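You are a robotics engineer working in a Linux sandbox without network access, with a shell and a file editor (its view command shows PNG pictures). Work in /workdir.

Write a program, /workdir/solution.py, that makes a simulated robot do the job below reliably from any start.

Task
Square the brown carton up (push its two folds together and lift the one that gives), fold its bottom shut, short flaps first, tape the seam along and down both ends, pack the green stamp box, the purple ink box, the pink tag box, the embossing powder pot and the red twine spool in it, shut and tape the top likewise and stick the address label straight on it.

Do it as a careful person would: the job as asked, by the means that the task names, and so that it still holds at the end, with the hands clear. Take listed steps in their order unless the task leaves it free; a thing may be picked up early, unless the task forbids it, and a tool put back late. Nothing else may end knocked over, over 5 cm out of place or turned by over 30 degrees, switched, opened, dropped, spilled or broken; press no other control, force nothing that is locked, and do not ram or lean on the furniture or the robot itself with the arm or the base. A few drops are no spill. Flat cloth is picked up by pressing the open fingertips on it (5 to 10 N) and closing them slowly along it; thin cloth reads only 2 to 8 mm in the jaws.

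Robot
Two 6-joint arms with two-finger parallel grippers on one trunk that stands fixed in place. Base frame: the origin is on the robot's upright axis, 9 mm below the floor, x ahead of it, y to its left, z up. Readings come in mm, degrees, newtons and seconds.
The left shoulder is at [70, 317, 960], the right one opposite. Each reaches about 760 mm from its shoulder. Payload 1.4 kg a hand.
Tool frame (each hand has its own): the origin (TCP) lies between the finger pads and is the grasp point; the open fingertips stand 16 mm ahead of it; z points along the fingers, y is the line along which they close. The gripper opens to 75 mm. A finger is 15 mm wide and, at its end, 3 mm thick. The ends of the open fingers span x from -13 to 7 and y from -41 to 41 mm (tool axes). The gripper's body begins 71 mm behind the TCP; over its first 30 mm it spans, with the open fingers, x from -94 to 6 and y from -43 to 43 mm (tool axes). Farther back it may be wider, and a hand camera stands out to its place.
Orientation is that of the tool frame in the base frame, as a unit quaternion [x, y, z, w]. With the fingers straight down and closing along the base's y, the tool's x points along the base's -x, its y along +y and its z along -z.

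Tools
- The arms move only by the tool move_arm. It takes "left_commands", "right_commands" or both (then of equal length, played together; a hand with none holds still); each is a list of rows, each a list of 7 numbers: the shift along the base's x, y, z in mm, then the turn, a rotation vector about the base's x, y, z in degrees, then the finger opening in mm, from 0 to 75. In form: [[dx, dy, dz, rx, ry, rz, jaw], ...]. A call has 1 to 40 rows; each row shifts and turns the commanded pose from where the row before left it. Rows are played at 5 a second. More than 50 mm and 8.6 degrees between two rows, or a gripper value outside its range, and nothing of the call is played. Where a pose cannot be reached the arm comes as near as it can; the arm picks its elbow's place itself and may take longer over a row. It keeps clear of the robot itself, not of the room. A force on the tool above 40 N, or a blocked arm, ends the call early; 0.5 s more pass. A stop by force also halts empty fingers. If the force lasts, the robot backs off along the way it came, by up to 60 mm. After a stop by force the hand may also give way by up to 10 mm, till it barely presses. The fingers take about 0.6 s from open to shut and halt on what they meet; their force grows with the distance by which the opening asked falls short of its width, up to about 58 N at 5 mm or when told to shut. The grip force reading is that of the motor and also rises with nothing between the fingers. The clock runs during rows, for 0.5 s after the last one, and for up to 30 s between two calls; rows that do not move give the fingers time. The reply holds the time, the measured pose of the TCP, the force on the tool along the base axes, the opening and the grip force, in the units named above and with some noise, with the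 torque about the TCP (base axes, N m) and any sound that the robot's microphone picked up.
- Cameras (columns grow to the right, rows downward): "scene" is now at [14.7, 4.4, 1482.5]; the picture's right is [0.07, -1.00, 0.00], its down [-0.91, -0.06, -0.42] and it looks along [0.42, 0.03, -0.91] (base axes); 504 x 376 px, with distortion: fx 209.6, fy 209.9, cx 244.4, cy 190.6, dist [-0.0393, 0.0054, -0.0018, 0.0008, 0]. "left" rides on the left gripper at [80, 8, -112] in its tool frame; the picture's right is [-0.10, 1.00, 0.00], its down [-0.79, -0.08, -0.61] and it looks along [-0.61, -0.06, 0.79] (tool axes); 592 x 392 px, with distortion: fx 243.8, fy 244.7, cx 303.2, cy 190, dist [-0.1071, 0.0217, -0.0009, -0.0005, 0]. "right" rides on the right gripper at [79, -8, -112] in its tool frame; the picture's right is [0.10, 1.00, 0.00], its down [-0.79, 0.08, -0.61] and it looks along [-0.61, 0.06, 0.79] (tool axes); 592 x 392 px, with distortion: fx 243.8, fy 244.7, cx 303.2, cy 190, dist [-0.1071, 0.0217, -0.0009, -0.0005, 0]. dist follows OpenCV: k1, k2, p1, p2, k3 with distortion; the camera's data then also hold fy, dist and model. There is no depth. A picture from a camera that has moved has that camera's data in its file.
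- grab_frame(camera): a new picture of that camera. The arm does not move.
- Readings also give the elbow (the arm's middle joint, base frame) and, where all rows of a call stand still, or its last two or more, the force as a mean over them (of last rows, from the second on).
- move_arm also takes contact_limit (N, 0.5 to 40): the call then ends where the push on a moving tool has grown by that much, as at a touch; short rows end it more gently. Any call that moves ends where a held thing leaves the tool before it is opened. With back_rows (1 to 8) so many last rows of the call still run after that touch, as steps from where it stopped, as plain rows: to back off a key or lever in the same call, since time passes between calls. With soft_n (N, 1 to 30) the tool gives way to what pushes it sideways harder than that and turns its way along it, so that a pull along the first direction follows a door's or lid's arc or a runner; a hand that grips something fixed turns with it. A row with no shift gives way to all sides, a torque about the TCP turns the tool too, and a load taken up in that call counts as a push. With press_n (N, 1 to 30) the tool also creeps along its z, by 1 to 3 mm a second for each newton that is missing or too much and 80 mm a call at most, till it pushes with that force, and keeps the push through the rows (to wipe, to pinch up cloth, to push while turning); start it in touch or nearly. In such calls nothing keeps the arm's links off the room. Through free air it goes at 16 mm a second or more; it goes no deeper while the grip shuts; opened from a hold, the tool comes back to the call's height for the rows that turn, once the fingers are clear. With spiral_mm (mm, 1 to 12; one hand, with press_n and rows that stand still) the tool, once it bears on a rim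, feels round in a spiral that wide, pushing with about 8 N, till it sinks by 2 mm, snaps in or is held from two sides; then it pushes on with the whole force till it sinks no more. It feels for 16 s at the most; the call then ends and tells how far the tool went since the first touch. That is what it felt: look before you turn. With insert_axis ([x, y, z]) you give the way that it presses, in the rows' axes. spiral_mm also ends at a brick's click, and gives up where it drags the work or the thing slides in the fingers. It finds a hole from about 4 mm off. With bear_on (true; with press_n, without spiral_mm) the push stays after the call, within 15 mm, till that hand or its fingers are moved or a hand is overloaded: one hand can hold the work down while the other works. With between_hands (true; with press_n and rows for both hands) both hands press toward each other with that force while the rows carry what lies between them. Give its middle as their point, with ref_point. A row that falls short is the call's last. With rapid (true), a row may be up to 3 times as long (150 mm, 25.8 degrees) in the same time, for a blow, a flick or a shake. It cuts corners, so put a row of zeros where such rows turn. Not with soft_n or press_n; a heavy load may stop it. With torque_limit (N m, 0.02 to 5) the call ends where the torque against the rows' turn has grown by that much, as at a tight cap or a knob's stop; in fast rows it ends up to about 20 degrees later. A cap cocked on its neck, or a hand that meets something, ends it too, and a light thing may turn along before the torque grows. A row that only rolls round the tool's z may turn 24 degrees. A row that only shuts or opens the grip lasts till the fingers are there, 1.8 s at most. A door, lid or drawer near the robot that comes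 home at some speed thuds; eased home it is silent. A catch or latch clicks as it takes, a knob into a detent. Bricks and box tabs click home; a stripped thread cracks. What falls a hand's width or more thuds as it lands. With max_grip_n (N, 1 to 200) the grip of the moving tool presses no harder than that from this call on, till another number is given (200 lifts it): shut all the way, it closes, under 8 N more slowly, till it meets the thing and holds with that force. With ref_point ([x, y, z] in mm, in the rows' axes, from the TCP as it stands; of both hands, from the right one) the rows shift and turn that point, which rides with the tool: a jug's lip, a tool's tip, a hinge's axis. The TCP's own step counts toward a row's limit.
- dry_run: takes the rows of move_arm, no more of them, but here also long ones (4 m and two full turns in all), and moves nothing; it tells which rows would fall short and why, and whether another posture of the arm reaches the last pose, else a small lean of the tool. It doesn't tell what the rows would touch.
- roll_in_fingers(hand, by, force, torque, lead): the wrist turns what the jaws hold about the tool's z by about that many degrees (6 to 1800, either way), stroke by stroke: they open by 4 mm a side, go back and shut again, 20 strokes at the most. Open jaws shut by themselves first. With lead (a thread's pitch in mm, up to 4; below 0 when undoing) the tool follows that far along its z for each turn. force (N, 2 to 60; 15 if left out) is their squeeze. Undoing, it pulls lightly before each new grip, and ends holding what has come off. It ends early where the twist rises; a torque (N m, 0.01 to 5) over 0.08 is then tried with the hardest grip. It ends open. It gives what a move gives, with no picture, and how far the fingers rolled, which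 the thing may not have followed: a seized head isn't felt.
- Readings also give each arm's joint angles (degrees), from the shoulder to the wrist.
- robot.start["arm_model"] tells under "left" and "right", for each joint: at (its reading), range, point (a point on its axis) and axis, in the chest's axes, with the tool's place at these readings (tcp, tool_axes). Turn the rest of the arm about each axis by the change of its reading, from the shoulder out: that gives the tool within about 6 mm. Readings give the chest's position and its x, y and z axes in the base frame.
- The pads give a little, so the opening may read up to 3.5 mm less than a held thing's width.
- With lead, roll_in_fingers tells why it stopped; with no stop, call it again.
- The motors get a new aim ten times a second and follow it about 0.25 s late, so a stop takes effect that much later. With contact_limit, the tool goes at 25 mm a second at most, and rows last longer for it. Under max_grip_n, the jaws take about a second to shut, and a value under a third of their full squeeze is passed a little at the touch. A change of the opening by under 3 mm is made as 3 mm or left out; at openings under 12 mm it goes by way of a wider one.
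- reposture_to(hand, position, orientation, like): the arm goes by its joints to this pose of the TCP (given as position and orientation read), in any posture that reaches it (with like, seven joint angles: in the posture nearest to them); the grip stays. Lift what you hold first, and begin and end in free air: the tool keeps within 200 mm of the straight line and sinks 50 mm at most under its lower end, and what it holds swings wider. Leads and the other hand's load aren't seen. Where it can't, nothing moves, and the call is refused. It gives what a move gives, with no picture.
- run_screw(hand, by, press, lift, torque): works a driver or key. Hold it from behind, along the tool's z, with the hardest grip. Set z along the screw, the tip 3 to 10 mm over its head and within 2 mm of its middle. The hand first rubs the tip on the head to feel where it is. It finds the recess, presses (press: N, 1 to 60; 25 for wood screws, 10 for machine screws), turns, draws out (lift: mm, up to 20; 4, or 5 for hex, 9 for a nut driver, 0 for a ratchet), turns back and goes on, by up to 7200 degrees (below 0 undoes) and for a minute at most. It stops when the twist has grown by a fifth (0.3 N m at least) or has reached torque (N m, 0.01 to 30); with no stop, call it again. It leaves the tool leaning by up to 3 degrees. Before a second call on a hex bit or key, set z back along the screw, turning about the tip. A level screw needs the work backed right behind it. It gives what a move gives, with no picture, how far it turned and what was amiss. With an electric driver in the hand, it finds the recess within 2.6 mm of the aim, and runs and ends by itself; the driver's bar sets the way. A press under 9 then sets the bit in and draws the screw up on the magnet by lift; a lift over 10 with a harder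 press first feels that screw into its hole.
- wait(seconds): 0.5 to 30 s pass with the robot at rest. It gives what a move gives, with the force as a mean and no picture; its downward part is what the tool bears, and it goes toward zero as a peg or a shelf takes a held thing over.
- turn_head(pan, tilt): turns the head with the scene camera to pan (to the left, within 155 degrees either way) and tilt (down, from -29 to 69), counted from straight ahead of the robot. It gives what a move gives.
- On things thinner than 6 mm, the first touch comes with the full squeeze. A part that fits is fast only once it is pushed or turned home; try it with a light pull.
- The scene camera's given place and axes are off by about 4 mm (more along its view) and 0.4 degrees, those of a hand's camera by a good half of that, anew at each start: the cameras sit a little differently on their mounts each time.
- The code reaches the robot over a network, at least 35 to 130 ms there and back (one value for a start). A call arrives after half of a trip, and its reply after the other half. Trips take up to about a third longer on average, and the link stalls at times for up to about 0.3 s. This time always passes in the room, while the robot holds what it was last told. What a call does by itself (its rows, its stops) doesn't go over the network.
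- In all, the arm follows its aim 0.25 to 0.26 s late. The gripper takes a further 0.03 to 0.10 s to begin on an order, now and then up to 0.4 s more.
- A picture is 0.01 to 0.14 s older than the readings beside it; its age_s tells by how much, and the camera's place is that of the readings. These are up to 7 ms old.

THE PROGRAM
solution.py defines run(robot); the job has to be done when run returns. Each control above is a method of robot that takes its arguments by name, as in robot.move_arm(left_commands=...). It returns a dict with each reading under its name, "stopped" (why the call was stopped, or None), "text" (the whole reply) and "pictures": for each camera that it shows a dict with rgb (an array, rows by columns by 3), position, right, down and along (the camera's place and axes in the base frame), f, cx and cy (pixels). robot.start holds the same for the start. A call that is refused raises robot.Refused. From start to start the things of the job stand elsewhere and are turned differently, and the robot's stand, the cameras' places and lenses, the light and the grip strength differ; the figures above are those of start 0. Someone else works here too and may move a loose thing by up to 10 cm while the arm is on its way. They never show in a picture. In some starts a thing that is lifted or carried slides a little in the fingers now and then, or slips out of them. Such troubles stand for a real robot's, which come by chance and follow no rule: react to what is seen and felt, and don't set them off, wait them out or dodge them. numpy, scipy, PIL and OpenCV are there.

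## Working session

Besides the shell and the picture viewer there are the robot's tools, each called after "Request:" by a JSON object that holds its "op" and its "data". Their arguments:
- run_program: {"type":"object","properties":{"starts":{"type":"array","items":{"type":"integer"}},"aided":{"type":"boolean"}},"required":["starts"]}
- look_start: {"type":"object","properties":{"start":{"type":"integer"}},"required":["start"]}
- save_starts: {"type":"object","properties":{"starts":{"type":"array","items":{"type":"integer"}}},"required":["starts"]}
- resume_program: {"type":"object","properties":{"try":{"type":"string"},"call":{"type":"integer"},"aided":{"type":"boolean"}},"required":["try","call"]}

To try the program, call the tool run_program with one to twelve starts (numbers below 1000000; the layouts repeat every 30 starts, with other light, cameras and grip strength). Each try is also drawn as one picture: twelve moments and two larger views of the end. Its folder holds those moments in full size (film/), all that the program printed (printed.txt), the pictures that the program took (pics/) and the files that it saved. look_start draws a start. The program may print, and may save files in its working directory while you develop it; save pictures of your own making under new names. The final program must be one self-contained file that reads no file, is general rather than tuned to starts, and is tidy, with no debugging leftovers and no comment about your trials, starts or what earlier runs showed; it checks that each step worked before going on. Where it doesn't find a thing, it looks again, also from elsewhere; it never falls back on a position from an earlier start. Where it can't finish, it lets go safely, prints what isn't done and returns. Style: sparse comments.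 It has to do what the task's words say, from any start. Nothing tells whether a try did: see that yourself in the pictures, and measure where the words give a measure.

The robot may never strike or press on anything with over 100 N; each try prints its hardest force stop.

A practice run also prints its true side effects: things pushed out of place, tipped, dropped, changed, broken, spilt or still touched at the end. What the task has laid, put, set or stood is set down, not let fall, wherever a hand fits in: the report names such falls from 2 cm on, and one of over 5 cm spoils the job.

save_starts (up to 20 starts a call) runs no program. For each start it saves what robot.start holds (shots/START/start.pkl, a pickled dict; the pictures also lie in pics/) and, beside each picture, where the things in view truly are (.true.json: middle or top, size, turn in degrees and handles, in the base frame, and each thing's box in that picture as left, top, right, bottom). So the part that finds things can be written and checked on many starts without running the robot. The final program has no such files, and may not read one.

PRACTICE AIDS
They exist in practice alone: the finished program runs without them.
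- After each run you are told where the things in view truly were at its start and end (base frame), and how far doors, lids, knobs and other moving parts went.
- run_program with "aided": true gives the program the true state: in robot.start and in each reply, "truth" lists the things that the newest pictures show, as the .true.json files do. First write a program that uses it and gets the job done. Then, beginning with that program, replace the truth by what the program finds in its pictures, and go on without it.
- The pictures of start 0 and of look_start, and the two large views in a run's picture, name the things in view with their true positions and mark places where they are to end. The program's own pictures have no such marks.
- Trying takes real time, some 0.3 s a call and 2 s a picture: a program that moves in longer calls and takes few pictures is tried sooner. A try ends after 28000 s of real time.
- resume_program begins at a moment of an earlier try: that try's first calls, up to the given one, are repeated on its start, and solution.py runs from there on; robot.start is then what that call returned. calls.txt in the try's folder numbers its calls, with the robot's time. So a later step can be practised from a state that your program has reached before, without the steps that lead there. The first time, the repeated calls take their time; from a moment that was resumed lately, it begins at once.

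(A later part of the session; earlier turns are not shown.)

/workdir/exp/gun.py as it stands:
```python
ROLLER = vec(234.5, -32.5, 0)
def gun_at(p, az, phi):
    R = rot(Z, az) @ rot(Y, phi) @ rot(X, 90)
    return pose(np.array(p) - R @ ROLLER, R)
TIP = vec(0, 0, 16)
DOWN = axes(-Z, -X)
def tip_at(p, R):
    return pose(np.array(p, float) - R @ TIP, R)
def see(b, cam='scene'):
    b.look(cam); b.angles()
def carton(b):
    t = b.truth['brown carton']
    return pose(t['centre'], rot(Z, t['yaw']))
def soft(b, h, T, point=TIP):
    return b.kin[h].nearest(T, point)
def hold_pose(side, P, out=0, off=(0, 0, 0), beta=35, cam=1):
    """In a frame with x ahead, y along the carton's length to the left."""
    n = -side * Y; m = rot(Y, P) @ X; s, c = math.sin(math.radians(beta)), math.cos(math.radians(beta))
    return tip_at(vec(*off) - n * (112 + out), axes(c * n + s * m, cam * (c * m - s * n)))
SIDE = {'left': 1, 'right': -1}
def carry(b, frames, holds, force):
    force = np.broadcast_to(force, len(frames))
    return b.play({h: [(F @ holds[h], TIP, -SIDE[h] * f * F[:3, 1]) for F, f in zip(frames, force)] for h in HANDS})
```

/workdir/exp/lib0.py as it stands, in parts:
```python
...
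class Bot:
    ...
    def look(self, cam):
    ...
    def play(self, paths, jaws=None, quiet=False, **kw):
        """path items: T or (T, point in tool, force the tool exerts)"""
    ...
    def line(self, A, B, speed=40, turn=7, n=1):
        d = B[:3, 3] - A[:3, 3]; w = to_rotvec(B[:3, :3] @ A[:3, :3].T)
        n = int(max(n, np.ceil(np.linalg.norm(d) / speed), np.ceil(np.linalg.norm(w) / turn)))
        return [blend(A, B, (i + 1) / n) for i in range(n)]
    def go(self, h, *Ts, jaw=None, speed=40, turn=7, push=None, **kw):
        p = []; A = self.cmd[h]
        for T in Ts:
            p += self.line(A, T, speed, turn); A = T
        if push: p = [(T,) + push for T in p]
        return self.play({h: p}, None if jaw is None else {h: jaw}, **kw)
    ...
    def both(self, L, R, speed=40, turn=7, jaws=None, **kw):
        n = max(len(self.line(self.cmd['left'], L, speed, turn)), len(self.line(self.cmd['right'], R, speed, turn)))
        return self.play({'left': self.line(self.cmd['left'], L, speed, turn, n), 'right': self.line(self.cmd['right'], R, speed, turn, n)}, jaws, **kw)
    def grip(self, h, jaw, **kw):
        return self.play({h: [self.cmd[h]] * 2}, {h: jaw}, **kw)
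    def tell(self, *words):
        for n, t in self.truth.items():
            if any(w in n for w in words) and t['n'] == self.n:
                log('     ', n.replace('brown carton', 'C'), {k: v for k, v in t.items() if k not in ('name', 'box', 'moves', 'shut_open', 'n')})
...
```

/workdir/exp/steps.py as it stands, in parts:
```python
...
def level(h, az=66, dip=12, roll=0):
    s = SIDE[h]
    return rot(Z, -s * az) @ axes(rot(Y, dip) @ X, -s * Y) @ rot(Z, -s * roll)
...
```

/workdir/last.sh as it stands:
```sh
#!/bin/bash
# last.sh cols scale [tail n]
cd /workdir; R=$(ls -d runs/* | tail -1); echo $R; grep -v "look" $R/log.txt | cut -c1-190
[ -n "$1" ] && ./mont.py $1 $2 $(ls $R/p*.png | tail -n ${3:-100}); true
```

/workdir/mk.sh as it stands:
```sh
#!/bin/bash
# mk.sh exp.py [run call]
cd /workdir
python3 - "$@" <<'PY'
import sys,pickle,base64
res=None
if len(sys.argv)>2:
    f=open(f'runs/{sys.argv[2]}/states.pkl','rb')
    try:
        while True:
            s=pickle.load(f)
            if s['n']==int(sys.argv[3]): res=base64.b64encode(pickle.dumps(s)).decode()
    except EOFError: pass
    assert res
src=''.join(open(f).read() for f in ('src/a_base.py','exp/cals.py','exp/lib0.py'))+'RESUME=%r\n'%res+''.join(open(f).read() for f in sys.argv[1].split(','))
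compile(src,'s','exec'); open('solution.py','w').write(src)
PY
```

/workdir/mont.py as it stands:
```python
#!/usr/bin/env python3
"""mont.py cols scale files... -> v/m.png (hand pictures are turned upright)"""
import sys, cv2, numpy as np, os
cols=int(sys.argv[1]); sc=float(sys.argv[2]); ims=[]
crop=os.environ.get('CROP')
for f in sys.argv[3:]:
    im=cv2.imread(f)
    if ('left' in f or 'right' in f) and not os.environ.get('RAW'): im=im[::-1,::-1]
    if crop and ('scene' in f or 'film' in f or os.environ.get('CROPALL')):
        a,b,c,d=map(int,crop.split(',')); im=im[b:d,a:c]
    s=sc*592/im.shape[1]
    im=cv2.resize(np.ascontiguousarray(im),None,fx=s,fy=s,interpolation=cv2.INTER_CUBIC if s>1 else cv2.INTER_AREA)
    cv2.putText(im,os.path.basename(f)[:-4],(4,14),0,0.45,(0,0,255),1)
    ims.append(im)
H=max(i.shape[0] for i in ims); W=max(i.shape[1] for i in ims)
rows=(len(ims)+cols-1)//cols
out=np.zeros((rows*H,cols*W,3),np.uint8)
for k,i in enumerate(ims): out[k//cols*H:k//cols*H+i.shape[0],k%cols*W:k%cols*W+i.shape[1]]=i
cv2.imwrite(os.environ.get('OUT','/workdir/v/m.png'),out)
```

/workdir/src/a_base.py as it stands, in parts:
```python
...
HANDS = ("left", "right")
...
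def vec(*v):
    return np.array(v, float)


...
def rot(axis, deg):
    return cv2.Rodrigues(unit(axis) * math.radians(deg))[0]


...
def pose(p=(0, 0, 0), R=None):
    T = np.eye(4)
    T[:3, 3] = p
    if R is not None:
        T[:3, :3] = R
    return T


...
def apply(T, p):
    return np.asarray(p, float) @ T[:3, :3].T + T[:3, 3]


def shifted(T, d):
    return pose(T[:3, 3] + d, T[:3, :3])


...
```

```bash
cd /workdir && cat >> exp/steps.py <<'E'
def slide(b, A, B, z, force=5):
    def at(F, out, up=0):
        yaw = math.degrees(math.atan2(F[1, 0], F[0, 0]))
        return [soft(b, h, tip_at(apply(F, (0, SIDE[h] * (110 + out), z + up)), level(h, np.clip(66 - SIDE[h] * yaw, 55, 78)))) for h in HANDS]
    def sq(Ff): b.play({h: [(at(F, 0)[i], TIP, -SIDE[h] * f * F[:3, 1]) for F, f in Ff] for i, h in enumerate(HANDS)})
    b.both(*at(A, 50, 100), jaws={'left': 0, 'right': 0}, quiet=True); b.both(*at(A, 15), speed=20, quiet=True); b.both(*at(A, 0), speed=5, quiet=True)
    sq([(A, f) for f in np.linspace(0, force, 4)] + [(F, force) for F in b.line(shifted(A, 3 * Z), shifted(B, 3 * Z), 10, 3)] + [(B, f) for f in np.linspace(force, 0, 4)])
    b.both(*at(B, 40), speed=10, quiet=True); b.both(*at(B, 60, 130), quiet=True); see(b)
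E
cat > exp/e24.py <<'E'
def run(robot):
    b = Bot(robot, 9)
    A = pose((456, 76, 916), rot(Z, 2))
    def edge(s, th, up=0, f=0):
        t = math.radians(th); r = np.interp(th, (0, 50, 90), (76, 76, 70))
        T = soft(b, 'right', A @ tip_at((s * (76 - r * math.sin(t)) - 12, -105, r * math.cos(t) + 11 + up), level('right', 70)) @ pose((0, 0, 30)))
        return (T, TIP - 30 * Z, -f * Z) if f else T
    b.go('right', edge(-1, 22, 30), edge(-1, 22, 10), quiet=True)
    b.play({'right': [edge(-1, 22, 0, f) for f in (0, 2, 5)] + [edge(-1, t, 0, np.interp(t, (0, 15, 40, 70, 90), (7, 9, 9, 6, 6))) for t in np.linspace(24, 90, 14)]}); see(b, 'right')
    b.play({'right': [edge(-1, t, 4) for t in np.linspace(90, 30, 8)] + [edge(-1, 20, 30)]}, quiet=True); see(b)
    slide(b, pose((456, 76, 739), rot(Z, 2)), pose((440, 10, 739), rot(Z, 42)), 125)
    b.go('right', pose((330, -380, 1000), rot(Y, -30) @ DOWN), quiet=True); see(b); b.tell('gun')
    t = b.truth['red tape gun']; G = pose(t['handles'][0], rot(Z, t['yaw'])); b.mem['G0'] = G
    def H(psi, pitch, up=0):
        p = rot(Y, psi) @ vec(-250, 0, 27)
        return soft(b, 'right', G @ pose((-5 + 1.6 * psi, 0, p[2] - 29 + up), rot(Y, pitch - 90) @ DOWN), vec(0, 0, 0))
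    b.go('right', H(0, 65, 80), jaw=60, quiet=True); b.go('right', H(0, 65), speed=15); b.grip('right', 0, max_grip_n=10); b.look('right')
    for a in (30, 60, 90):
        b.play({'right': [H(t, 65 - t * .72, t / 12) for t in np.linspace(a - 30, a, 9)]}); b.look('scene'); b.tell('gun')
    for f in (7, 5, 3.5):
        b.grip('right', 0, max_grip_n=f); b.look('right'); b.tell('gun')
    b.grip('right', 0, max_grip_n=200); b.look('scene'); b.tell('gun')
E
./mk.sh exp/gun.py,exp/steps.py,exp/e24.py 030_start9 127 && OMP_NUM_THREADS=1 python3 fake.py 9 2>&1| tail -5
```

```text
(no output)
```

Request:
{"op": "resume_program", "data": {"try": "030_start9", "call": 127, "aided": true}}

```text
start 9: the program ran to its end; ended at 208 s after 32 calls; force stops 0; side effects: none; picture: runs/031_start9/film.png
truly, at the start (base frame, mm): brown carton middle [471.0, 29.0, 742.0], turned -91.0 degrees; green stamp box middle [448.0, 426.0, 762.0], turned -21.0 degrees; brown carton inside top [426.0, 30.0, 819.0], turned -91.0 degrees; purple ink box middle [417.0, 344.0, 760.0], turned -21.0 degrees; pink tag box middle [385.0, 259.0, 758.0], turned -21.0 degrees; embossing powder pot middle [510.0, 358.0, 766.0], turned -21.0 degrees; red twine spool middle [476.0, 269.0, 767.0], turned -21.0 degrees; address label middle [432.0, -468.0, 816.0], turned -102.0 degrees; red tape gun middle [393.0, -287.0, 770.0], turned -11.0 degrees; label feeder middle [458.0, -474.0, 778.0], turned -102.0 degrees; brown carton right bottom flap middle [382.0, -150.0, 745.0], turned to -0.0 degrees (shut 90.0, open 0.0); brown carton back bottom flap middle [379.0, -119.0, 752.0], turned to 0.0 degrees (shut 90.0, open 0.0); order goods board middle [449.0, 327.0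, 746.0], turned -21.0 degrees; brown carton back wall middle [468.0, -121.0, 752.0], turned to 178.0 degrees (shut 90.0, open 0.0); brown carton back top flap middle [556.0, -123.0, 752.0], turned to 0.0 degrees (shut 90.0, open 0.0)
truly, at the end (base frame, mm): brown carton middle [380.0, -39.0, 867.0], turned -49.0 degrees; green stamp box middle [438.0, 445.0, 762.0], turned -17.0 degrees; brown carton inside top [438.0, 11.0, 912.0], turned -49.0 degrees; purple ink box middle [412.0, 361.0, 760.0], turned -17.0 degrees; pink tag box middle [386.0, 275.0, 758.0], turned -17.0 degrees; embossing powder pot middle [504.0, 381.0, 766.0], turned -17.0 degrees; red twine spool middle [476.0, 290.0, 767.0], turned -17.0 degrees; brown carton left bottom flap middle [394.0, 63.0, 916.0], turned to 87.0 degrees (shut 90.0, open 0.0); brown carton left wall middle [369.0, 92.0, 867.0], turned to 89.3 degrees (shut 90.0, open 0.0); brown carton front bottom flap middle [400.0, -21.0, 945.0], turned to 44.2 degrees (shut 90.0, open 0.0); brown carton back bottom flap middle [479.0, 44.0, 947.0], turned to 39.9 degrees (shut 90.0, open 0.0); brown carton left top flap middle [370.0, 91.0, 782.0], turned to 1.4 degrees (shut 90.0, open 0.0); red tape gun middle [388.0, -292.0, 770.0], turned -16.0 degrees; brown carton back wall middle [498.0, 60.0, 867.0], turned to 90.7 degrees (shut 90.0, open 0.0); brown carton right bottom flap middle [484.0, -41.0, 916.0], turned to 86.7 degrees (shut 90.0, open 0.0); brown carton right wall middle [509.0, -70.0, 867.0], turned to 89.3 degrees (shut 90.0, open 0.0)
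truly, parts that move: brown carton right bottom flap turns from 90 (shut) to 0 (open) degrees: -0 at the start, -0 to 94.5 on the way, 86.7 at the end; brown carton back bottom flap turns from 90 (shut) to 0 (open) degrees: 0 at the start, -1.4 to 90.4 on the way, 39.9 at the end; brown carton back wall turns from 90 (shut) to 0 (open) degrees: 178 at the start, 90.2 to 178 on the way, 90.7 at the end; brown carton back top flap turns from 90 (shut) to 0 (open) degrees: 0 at the start, -0.3 to 1.5 on the way, 0.4 at the end; brown carton left bottom flap turns from 90 (shut) to 0 (open) degrees: 75.4 at the start, 75.4 to 95 on the way, 87 at the end; brown carton front bottom flap turns from 90 (shut) to 0 (open) degrees: 1 at the start, 0.9 to 90.3 on the way, 44.2 at the end; brown carton right wall turns from 90 (shut) to 0 (open) degrees: 87.6 at the start, 87.6 to 89.8 on the way, 89.3 at the end; brown carton left wall turns from 90 (shut) to 0 (open) degrees: 87.6 at the start, 87.6 to 89.7 on the way, 89.3 at the end
```

```bash
cd /workdir && ./last.sh 4 0.75 12 | sed "s/'size': [^]]*], //"
```

```text
runs/031_start9
129 t170 r [446 -18 919] err [0 -1.8 -5.1] [-0.6 1.2 -0.4] F [0 -2 8] push [0 0.7 -4 ] w 0.0 
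       BB=39 BW=90 FB=90 FT=2 LB=90 RB=90 RT=0 RW=89 ([376.0, 80.0, 867.0], -89.0, 90)
       BB=39 BW=90 FB=44 LB=87 LW=89 RB=86 RT=0 RW=89 ([379.0, 78.0, 867.0], -87.0, 90)
136 t184 l [358 104 867] err [0.9 -0.4 -0.2] [0.1 -0.1 0.1] F [-2 1 0] push [-0.9 1.2 0.3] w 0.0 
136 t184 r [514 -89 868] err [3.5 -2.2 0.4] [-0.2 -0.6 -0.7] F [4 1 -3] push [-0.7 0.6 -0.4] w 0.0 
       BB=39 FB=44 LB=87 LT=1 LW=89 RB=86 RT=0 RW=89 ([380.0, -39.0, 867.0], -49.0, 90)
       BB=39 BW=90 FB=44 LB=87 LT=1 LW=89 RB=86 ([380.0, -39.0, 867.0], -49.0, 90)
      red tape gun {'centre': [393.0, -287.0, 770.0], 'yaw': -11.0, 'tilt': 0, 'foot_top_z': [741.0, 799.0], 'handles': [[298.0, -286.0, 770.0]]}
   EXTRA {'right hand out of reach, approached as far as the arm can': "row 4 (row 4: the arm would meet the robot's body; short by 3.0 mm and 0.0 degrees)"}
143 t192 r [296 -285 798] err [2.6 -0.2 30.5] [0.2 0.1 0.3] F [-0 -1 2] push [33.6 -0 -72.6] w 59.5 
144 t196 r [294 -287 797] err [1 -2.4 29.4] [-0.5 -0 -0.7] F [-1 -1 -0] push [32.8 -0.4 -71 ] w 22.0 
   EXTRA {'stopped in row 9 (right hand)': 'the held thing left the tool; the commanded pose is now the measured one'}
146 t199 r [335 -294 907] err [-5.2 0.7 15.3] [0.7 2.8 -0.1] F [1 -0 1] push [25.5 -2.5 -23.3] w 0.0 stopped in row 9 (right hand): the held thing left the tool; the commanded pose is now th
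      red tape gun {'centre': [388.0, -292.0, 770.0], 'yaw': -16.0, 'tilt': 0, 'foot_top_z': [741.0, 799.0], 'handles': [[294.0, -283.0, 770.0]]}
148 t201 r [387 -302 975] err [-0.1 1.3 -0.6] [0.1 0.2 0.3] F [-2 -1 -3] push [0.5 -0.4 -0.1] w 0.0 
      red tape gun {'centre': [388.0, -292.0, 770.0], 'yaw': -16.0, 'tilt': 0, 'foot_top_z': [741.0, 799.0], 'handles': [[294.0, -283.0, 770.0]]}
150 t204 r [435 -311 999] err [0.7 1.1 0.5] [0.3 0 -0.2] F [-2 2 4] push [-1.2 0.3 0.3] w 0.0 
      red tape gun {'centre': [388.0, -292.0, 770.0], 'yaw': -16.0, 'tilt': 0, 'foot_top_z': [741.0, 799.0], 'handles': [[294.0, -283.0, 770.0]]}
152 t205 r [435 -312 999] err [0.7 0.8 0.7] [0.2 0 -0.1] F [0 0 1] push [-1.2 0.3 0.3] w 0.0 
      red tape gun {'centre': [388.0, -292.0, 770.0], 'yaw': -16.0, 'tilt': 0, 'foot_top_z': [741.0, 799.0], 'handles': [[294.0, -283.0, 770.0]]}
154 t206 r [435 -312 999] err [0.7 0.8 0.7] [0.2 0 -0.1] F [-0 1 0] push [-1.2 0.3 0.3] w 0.0 
      red tape gun {'centre': [388.0, -292.0, 770.0], 'yaw': -16.0, 'tilt': 0, 'foot_top_z': [741.0, 799.0], 'handles': [[294.0, -283.0, 770.0]]}
156 t207 r [435 -312 999] err [0.7 0.8 0.7] [0.2 0 -0.1] F [-2 1 -0] push [-1.2 0.3 0.3] w 0.0 
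      red tape gun {'centre': [388.0, -292.0, 770.0], 'yaw': -16.0, 'tilt': 0, 'foot_top_z': [741.0, 799.0], 'handles': [[294.0, -283.0, 770.0]]}
158 t208 r [435 -312 999] err [0.7 0.8 0.7] [0.2 0 -0.1] F [-0 0 2] push [-1.2 0.3 0.3] w 0.0 
      red tape gun {'centre': [388.0, -292.0, 770.0], 'yaw': -16.0, 'tilt': 0, 'foot_top_z': [741.0, 799.0], 'handles': [[294.0, -283.0, 770.0]]}
```

View /workdir/v/m.png

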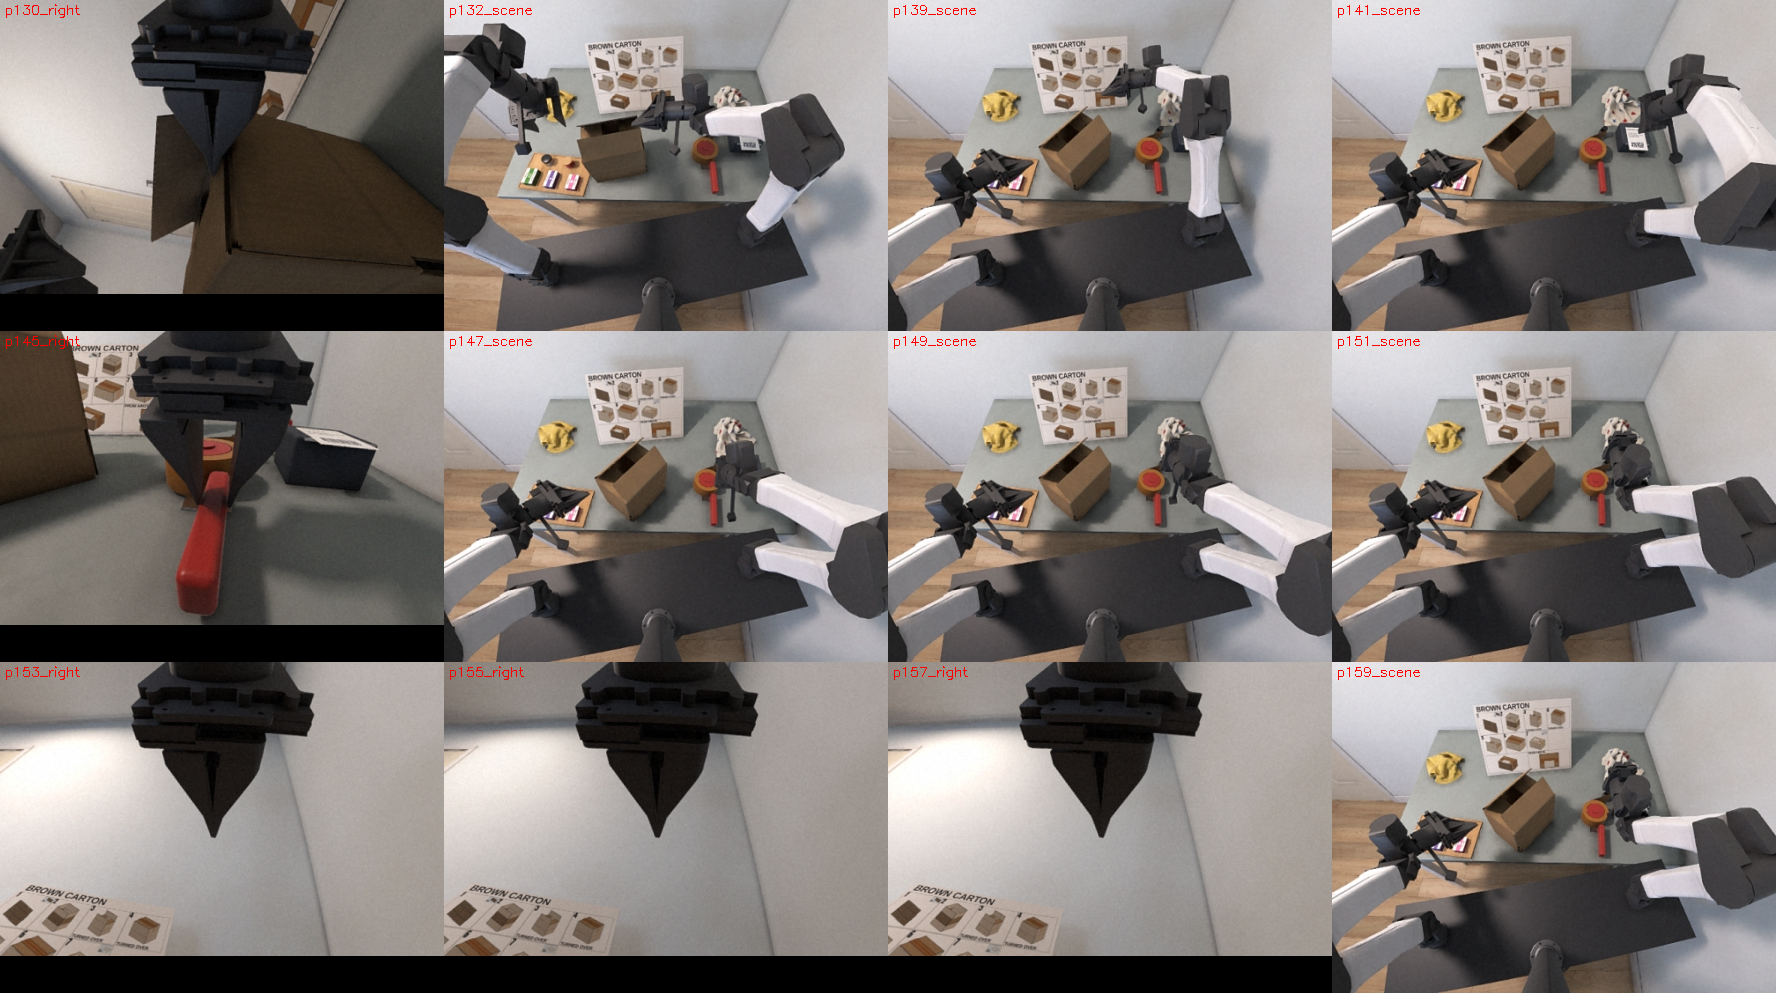

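```bash
cd /workdir
cat > exp/e25.py <<'E'
def run(robot):
    b = Bot(robot, 9)
    t = b.truth['red tape gun']; G = pose(t['handles'][0], rot(Z, t['yaw'])); b.mem['G0'] = G
    def H(psi, pitch, up=0):
        p = rot(Y, psi) @ vec(-250, 0, 25)
        return soft(b, 'right', G @ pose((-3 + 1.6 * psi, 0, p[2] - 29 + up), rot(Y, pitch - 90) @ DOWN), vec(0, 0, 0))
    b.go('right', H(0, 85, 80), jaw=60, quiet=True); b.go('right', H(0, 85), speed=15); b.grip('right', 0, max_grip_n=10); b.look('right')
    for a in (30, 60, 90):
        b.play({'right': [(H(t, 85 - t * .9, t / 12), vec(0, 0, 0), (1.5 + t / 60) * Z) for t in np.linspace(a - 30, a, 9)]}); b.look('scene'); b.tell('gun')
    for f in (7, 5, 3.5):
        b.play({'right': [(b.cmd['right'], vec(0, 0, 0), 3 * Z)] * 2}, max_grip_n=f); b.look('scene'); b.tell('gun')
    b.play({'right': [(b.cmd['right'], vec(0, 0, 0), 3 * Z)] * 2}, max_grip_n=200); b.look('right'); b.tell('gun')
E
./mk.sh exp/gun.py,exp/steps.py,exp/e25.py 031_start9 141 && OMP_NUM_THREADS=1 python3 fake.py 9 2>&1| tail -5
```

```text
(no output)
```

Request:
{"op": "resume_program", "data": {"try": "031_start9", "call": 141, "aided": true}}

```text
start 9: the program ran to its end; ended at 208 s after 18 calls; force stops 0; side effects: none; picture: runs/032_start9/film.png
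truly, at the start (base frame, mm): brown carton middle [471.0, 29.0, 742.0], turned -91.0 degrees; green stamp box middle [448.0, 426.0, 762.0], turned -21.0 degrees; brown carton inside top [426.0, 30.0, 819.0], turned -91.0 degrees; purple ink box middle [417.0, 344.0, 760.0], turned -21.0 degrees; pink tag box middle [385.0, 259.0, 758.0], turned -21.0 degrees; embossing powder pot middle [510.0, 358.0, 766.0], turned -21.0 degrees; red twine spool middle [476.0, 269.0, 767.0], turned -21.0 degrees; address label middle [432.0, -468.0, 816.0], turned -102.0 degrees; red tape gun middle [393.0, -287.0, 770.0], turned -11.0 degrees; label feeder middle [458.0, -474.0, 778.0], turned -102.0 degrees; brown carton right bottom flap middle [382.0, -150.0, 745.0], turned to -0.0 degrees (shut 90.0, open 0.0); brown carton back bottom flap middle [379.0, -119.0, 752.0], turned to 0.0 degrees (shut 90.0, open 0.0); order goods board middle [449.0, 327.0, 746.0], turned -21.0 degrees; brown carton back wall middle [468.0, -121.0, 752.0], turned to 178.0 degrees (shut 90.0, open 0.0); brown carton back top flap middle [556.0, -123.0, 752.0], turned to 0.0 degrees (shut 90.0, open 0.0)
truly, at the end (base frame, mm): brown carton middle [380.0, -39.0, 867.0], turned -49.0 degrees; green stamp box middle [438.0, 445.0, 762.0], turned -17.0 degrees; purple ink box middle [412.0, 361.0, 760.0], turned -17.0 degrees; pink tag box middle [386.0, 275.0, 758.0], turned -17.0 degrees; embossing powder pot middle [504.0, 381.0, 766.0], turned -17.0 degrees; red twine spool middle [476.0, 290.0, 767.0], turned -17.0 degrees; brown carton left bottom flap middle [394.0, 63.0, 916.0], turned to 87.0 degrees (shut 90.0, open 0.0); brown carton left wall middle [369.0, 92.0, 867.0], turned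 to 89.3 degrees (shut 90.0, open 0.0); brown carton front bottom flap middle [400.0, -21.0, 945.0], turned to 44.2 degrees (shut 90.0, open 0.0); brown carton back bottom flap middle [479.0, 44.0, 947.0], turned to 39.9 degrees (shut 90.0, open 0.0); brown carton left top flap middle [370.0, 91.0, 782.0], turned to 1.4 degrees (shut 90.0, open 0.0); brown carton back wall middle [498.0, 60.0, 867.0], turned to 90.7 degrees (shut 90.0, open 0.0); brown carton right bottom flap middle [484.0, -41.0, 916.0], turned to 86.7 degrees (shut 90.0, open 0.0); red tape gun middle [368.0, -308.0, 770.0], turned -5.0 degrees; brown carton front top flap middle [381.0, -38.0, 778.0], turned to 1.3 degrees (shut 90.0, open 0.0); brown carton back top flap middle [498.0, 60.0, 778.0], turned to 0.5 degrees (shut 90.0, open 0.0)
truly, parts that move: brown carton right bottom flap turns from 90 (shut) to 0 (open) degrees: -0 at the start, -0 to 90 on the way, 86.7 at the end; brown carton back bottom flap turns from 90 (shut) to 0 (open) degrees: 0 at the start, 0 to 40.1 on the way, 39.9 at the end; brown carton back wall turns from 90 (shut) to 0 (open) degrees: 178 at the start, 90.2 to 178 on the way, 90.7 at the end; brown carton back top flap turns from 90 (shut) to 0 (open) degrees: 0 at the start, 0 to 0.5 on the way, 0.5 at the end; brown carton left bottom flap turns from 90 (shut) to 0 (open) degrees: 84.9 at the start, 84.9 to 90 on the way, 87 at the end; brown carton front bottom flap turns from 90 (shut) to 0 (open) degrees: 22.6 at the start, 22.6 to 90.3 on the way, 44.2 at the end; brown carton right wall turns from 90 (shut) to 0 (open) degrees: 89 at the start, 89 to 89.8 on the way, 89.3 at the end; brown carton left wall turns from 90 (shut) to 0 (open) degrees: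 89 at the start, 89 to 89.3 on the way, 89.3 at the end
```

```bash
cd /workdir && ./last.sh 4 0.75 12 | sed "s/'size': [^]]*], //"
```

```text
runs/032_start9
143 t193 r [297 -285 767] err [2.1 0 1 ] [0.1 -0.2 0.1] F [0 -1 2] push [0.1 -0 -1 ] w 59.5 
144 t196 r [296 -287 766] err [1 -1.8 -0.2] [-0.7 0.2 -0.3] F [-0 -1 0] push [0 0.5 0.2] w 22.0 
146 t199 r [337 -296 882] err [-5.3 -1.6 -7.8] [-0.2 2.7 0 ] F [3 1 -5] push [-1.1 0.3 6.5] w 22.0 
      red tape gun {'centre': [428.0, -286.0, 844.0], 'yaw': -10.0, 'tilt': 31, 'foot_top_z': [740.0, 947.0], 'handles': [[346.0, -289.0, 892.0]]}
148 t201 r [376 -303 954] err [-12.9 0.3 -21.1] [-0.5 5.5 0.7] F [4 0 -1] push [-0.4 -0.1 6.2] w 22.0 
      red tape gun {'centre': [471.0, -293.0, 926.0], 'yaw': -9.0, 'tilt': 16, 'foot_top_z': [856.0, 996.0], 'handles': [[379.0, -295.0, 951.0]]}
   EXTRA {'heard': 'thud', 'stopped in row 6 (right hand)': 'the held thing left the tool; the commanded pose is now the measured one'}
150 t204 r [427 -309 1022] err [-9.2 3.6 23.3] [2.6 5.3 0.1] F [-1 1 0] push [74.3 -10.7 -4 ] w 0.0 stopped in row 6 (right hand): the held thing left the tool; the commanded pose is now the
      red tape gun {'centre': [368.0, -308.0, 770.0], 'yaw': -5.0, 'tilt': 0, 'foot_top_z': [741.0, 799.0], 'handles': [[274.0, -318.0, 770.0]]}
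152 t205 r [434 -308 1047] err [6.5 1 25.3] [0.4 -5.3 -0.5] F [1 0 -5] push [-1.2 0.7 0.1] w 0.0 
      red tape gun {'centre': [368.0, -308.0, 770.0], 'yaw': -5.0, 'tilt': 0, 'foot_top_z': [741.0, 799.0], 'handles': [[274.0, -318.0, 770.0]]}
154 t206 r [434 -308 1047] err [6.5 1.3 25.1] [0.4 -5.3 -0.5] F [1 -0 -1] push [-0.8 0.7 0.1] w 0.0 
      red tape gun {'centre': [368.0, -308.0, 770.0], 'yaw': -5.0, 'tilt': 0, 'foot_top_z': [741.0, 799.0], 'handles': [[274.0, -318.0, 770.0]]}
156 t207 r [434 -308 1047] err [6.5 1.3 25.1] [0.4 -5.3 -0.5] F [1 -0 -1] push [-0.8 0.7 0.1] w 0.0 
      red tape gun {'centre': [368.0, -308.0, 770.0], 'yaw': -5.0, 'tilt': 0, 'foot_top_z': [741.0, 799.0], 'handles': [[274.0, -318.0, 770.0]]}
158 t208 r [434 -308 1047] err [6.5 1.3 25.1] [0.4 -5.3 -0.5] F [0 0 -1] push [-0.8 0.7 0.1] w 0.0 
      red tape gun {'centre': [368.0, -308.0, 770.0], 'yaw': -5.0, 'tilt': 0, 'foot_top_z': [741.0, 799.0], 'handles': [[274.0, -318.0, 770.0]]}
```

View /workdir/v/m.png

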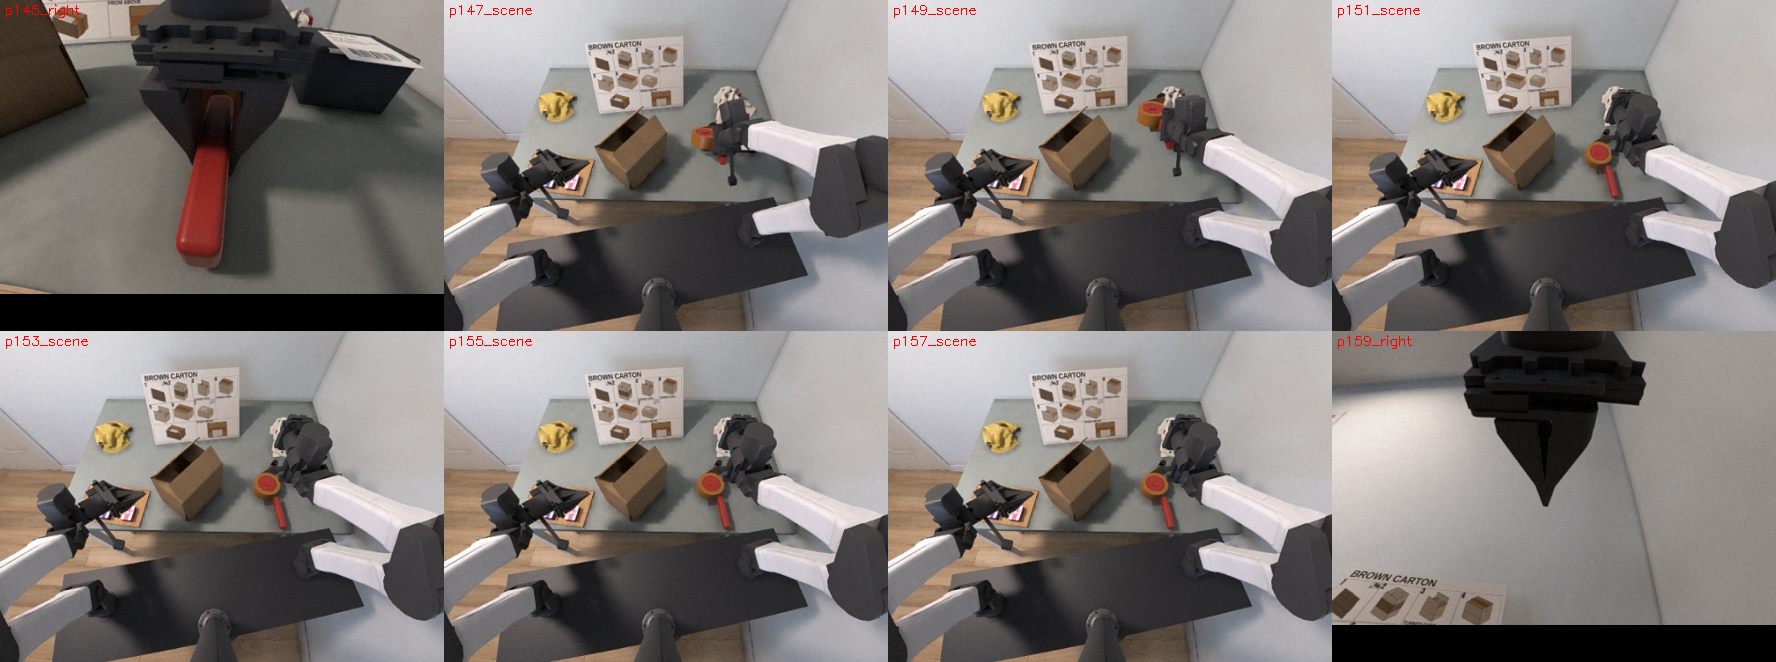

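```bash
cd /workdir && ls . exp src && cat src/a_base.py
```

```text
.:
__pycache__
exp
fake.py
last.sh
mk.sh
mont.py
pics
runs
shots
solution.py
src
start0
v

exp:
aik.py
ba.py
ba2.py
ba3.py
cals.py
e0.py
e1.py
e10.py
e11.py
e12.py
e13.py
e14.py
e15.py
e16.py
e17.py
e18.py
e19.py
e2.py
e20.py
e21.py
e22.py
e23.py
e24.py
e25.py
e3.py
e4.py
e5.py
e6.py
e7.py
e8.py
e9.py
gun.py
k.py
k1.py
kp.py
lay.py
lib0.py
ortho.py
reach2.py
reach3.py
reach4.py
steps.py
tr_005_start0.pkl
tr_005_start11.pkl
tr_005_start9.pkl

src:
a_base.py
import math

import cv2
import numpy as np
from scipy.optimize import least_squares
from scipy.spatial.transform import Rotation

HANDS = ("left", "right")
X, Y, Z = np.eye(3)


def vec(*v):
    return np.array(v, float)


def unit(v):
    return np.asarray(v, float) / np.linalg.norm(v)


def rot(axis, deg):
    return cv2.Rodrigues(unit(axis) * math.radians(deg))[0]


def from_rotvec(deg):
    return cv2.Rodrigues(np.radians(np.asarray(deg, float)))[0]


def to_rotvec(R):
    return np.degrees(Rotation.from_matrix(R).as_rotvec())


def wrap(deg, period=360.0):
    return (deg + period / 2) % period - period / 2


def pose(p=(0, 0, 0), R=None):
    T = np.eye(4)
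    T[:3, 3] = p
    if R is not None:
        T[:3, :3] = R
    return T


def inv(T):
    return pose(-T[:3, :3].T @ T[:3, 3], T[:3, :3].T)


def apply(T, p):
    return np.asarray(p, float) @ T[:3, :3].T + T[:3, 3]


def shifted(T, d):
    return pose(T[:3, 3] + d, T[:3, :3])


def axes(z, x):
    """Tool axes with the fingers along z and the camera's side toward x."""
    z = unit(z)
    y = unit(np.cross(z, x))
    return np.column_stack([np.cross(y, z), y, z])


def blend(A, B, s):
    turn = to_rotvec(B[:3, :3] @ A[:3, :3].T)
    return pose(A[:3, 3] + s * (B[:3, 3] - A[:3, 3]), from_rotvec(s * turn) @ A[:3, :3])


def dot(a, b):
    return (a * b).sum(-1)


class Kinematics:
    """A base yaw, three parallel pitch joints, then a wrist yaw and a roll whose axes meet."""

    USED = [0, 1, 3, 4, 5, 6]
    LEVEL = vec(0, 0, 90, 0, 90, 0)

    def __init__(self, start, hand):
        m = start["arm_model"][hand]
        chest = pose(start["chest position"], np.array(start["chest axes"]).T)
        self.at = np.array(m["at"])[self.USED]
        self.low, self.high = np.array(m["range"])[self.USED].T
        self.points = apply(chest, np.array(m["point"])[self.USED])
        self.dirs = np.array([unit(chest[:3, :3] @ m["axis"][i]) for i in self.USED])
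        R = Rotation.from_matrix(chest[:3, :3] @ np.array(m["tool_axes"]).T).as_matrix()
        self.tool = pose(apply(chest, m["tcp"]), R)
        T, p, d = self.chain(self.LEVEL)
        self.base = vec(p[0, 0], p[0, 1], p[1, 2])
        self.shoulder, self.upper, self.fore = p[1, 0] - p[0, 0], p[2, 2] - p[1, 2], p[3] - p[2]
        self.wrist = p[4, 0] - p[3, 0]
        self.centre = apply(inv(T), p[3] + self.wrist * X)
        self.signs = np.sign([d[0, 2], d[4, 2], d[5, 0]])

    def chain(self, q):
        """Tool pose, and a point and the direction of each joint's axis."""
        T = np.eye(4)
        points, dirs = [], []
        for p, d, a in zip(self.points, self.dirs, np.asarray(q) - self.at):
            points.append(T[:3, :3] @ p + T[:3, 3])
            dirs.append(T[:3, :3] @ d)
            R = cv2.Rodrigues(d * math.radians(a))[0]
            T = T @ pose(p - R @ p, R)
        return T @ self.tool, np.array(points), np.array(dirs)

    def fk(self, q):
        return self.chain(q)[0]

    def jacobian(self, q):
        """Millimetres and degrees of the tool for each degree of a joint."""
        T, points, dirs = self.chain(q)
        return T, np.vstack([np.radians(np.cross(dirs, T[:3, 3] - points)).T, dirs.T])

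    def solve(self, T):
        """Joint angles for one or many poses, and the degrees left to the nearest limit."""
        x, z = T[..., :3, 0], T[..., :3, 2]
        W = T[..., :3, 3] + T[..., :3, :3] @ self.centre - self.base
        yaw = np.arctan2(W[..., 1], W[..., 0])
        out = np.stack([np.cos(yaw), np.sin(yaw), 0 * yaw], -1)
        pitch = np.arctan2(-z[..., 2], dot(z, out))
        aside = np.arcsin(np.clip(dot(z, np.cross(Z, out)), -1, 1))
        under = -np.sin(pitch)[..., None] * out - np.cos(pitch)[..., None] * Z
        roll = np.arctan2(dot(np.cross(under, x), z), dot(under, x))
        r = dot(W, out) - self.shoulder - self.wrist * np.cos(pitch)
        h = W[..., 2] + self.wrist * np.sin(pitch)
        a, b, span = self.upper, np.linalg.norm(self.fore), np.hypot(r, h)
        bend = np.arccos(np.clip((span ** 2 - a * a - b * b) / (2 * a * b), -1, 1))
        shoulder = np.arctan2(r, h) - np.arctan2(b * np.sin(bend), a + b * np.cos(bend))
        elbow = bend + math.atan2(self.fore[2], self.fore[0])
        q = np.degrees(np.stack([self.signs[0] * yaw, shoulder, elbow, pitch - shoulder - elbow + np.pi / 2,
                                 np.pi / 2 + self.signs[1] * aside, self.signs[2] * roll], -1))
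        return q, np.minimum(np.minimum(q - self.low, self.high - q).min(-1), (a + b - span) / 1.5)

    def nearest(self, goal, point, margin=6):
        """The reachable pose most like the goal that has a point of the tool in the same place."""
        q, left = self.solve(goal)
        if left >= margin:
            return goal
        low, high = self.low + margin, self.high - margin
        low[2] = 35

        def miss(q):
            T = self.fk(q)
            return np.r_[apply(T, point) - apply(goal, point), 0.1 * to_rotvec(T[:3, :3] @ goal[:3, :3].T)]

        return self.fk(least_squares(miss, np.clip(q, low + 0.1, high - 0.1), bounds=(low, high), xtol=1e-5).x)
```

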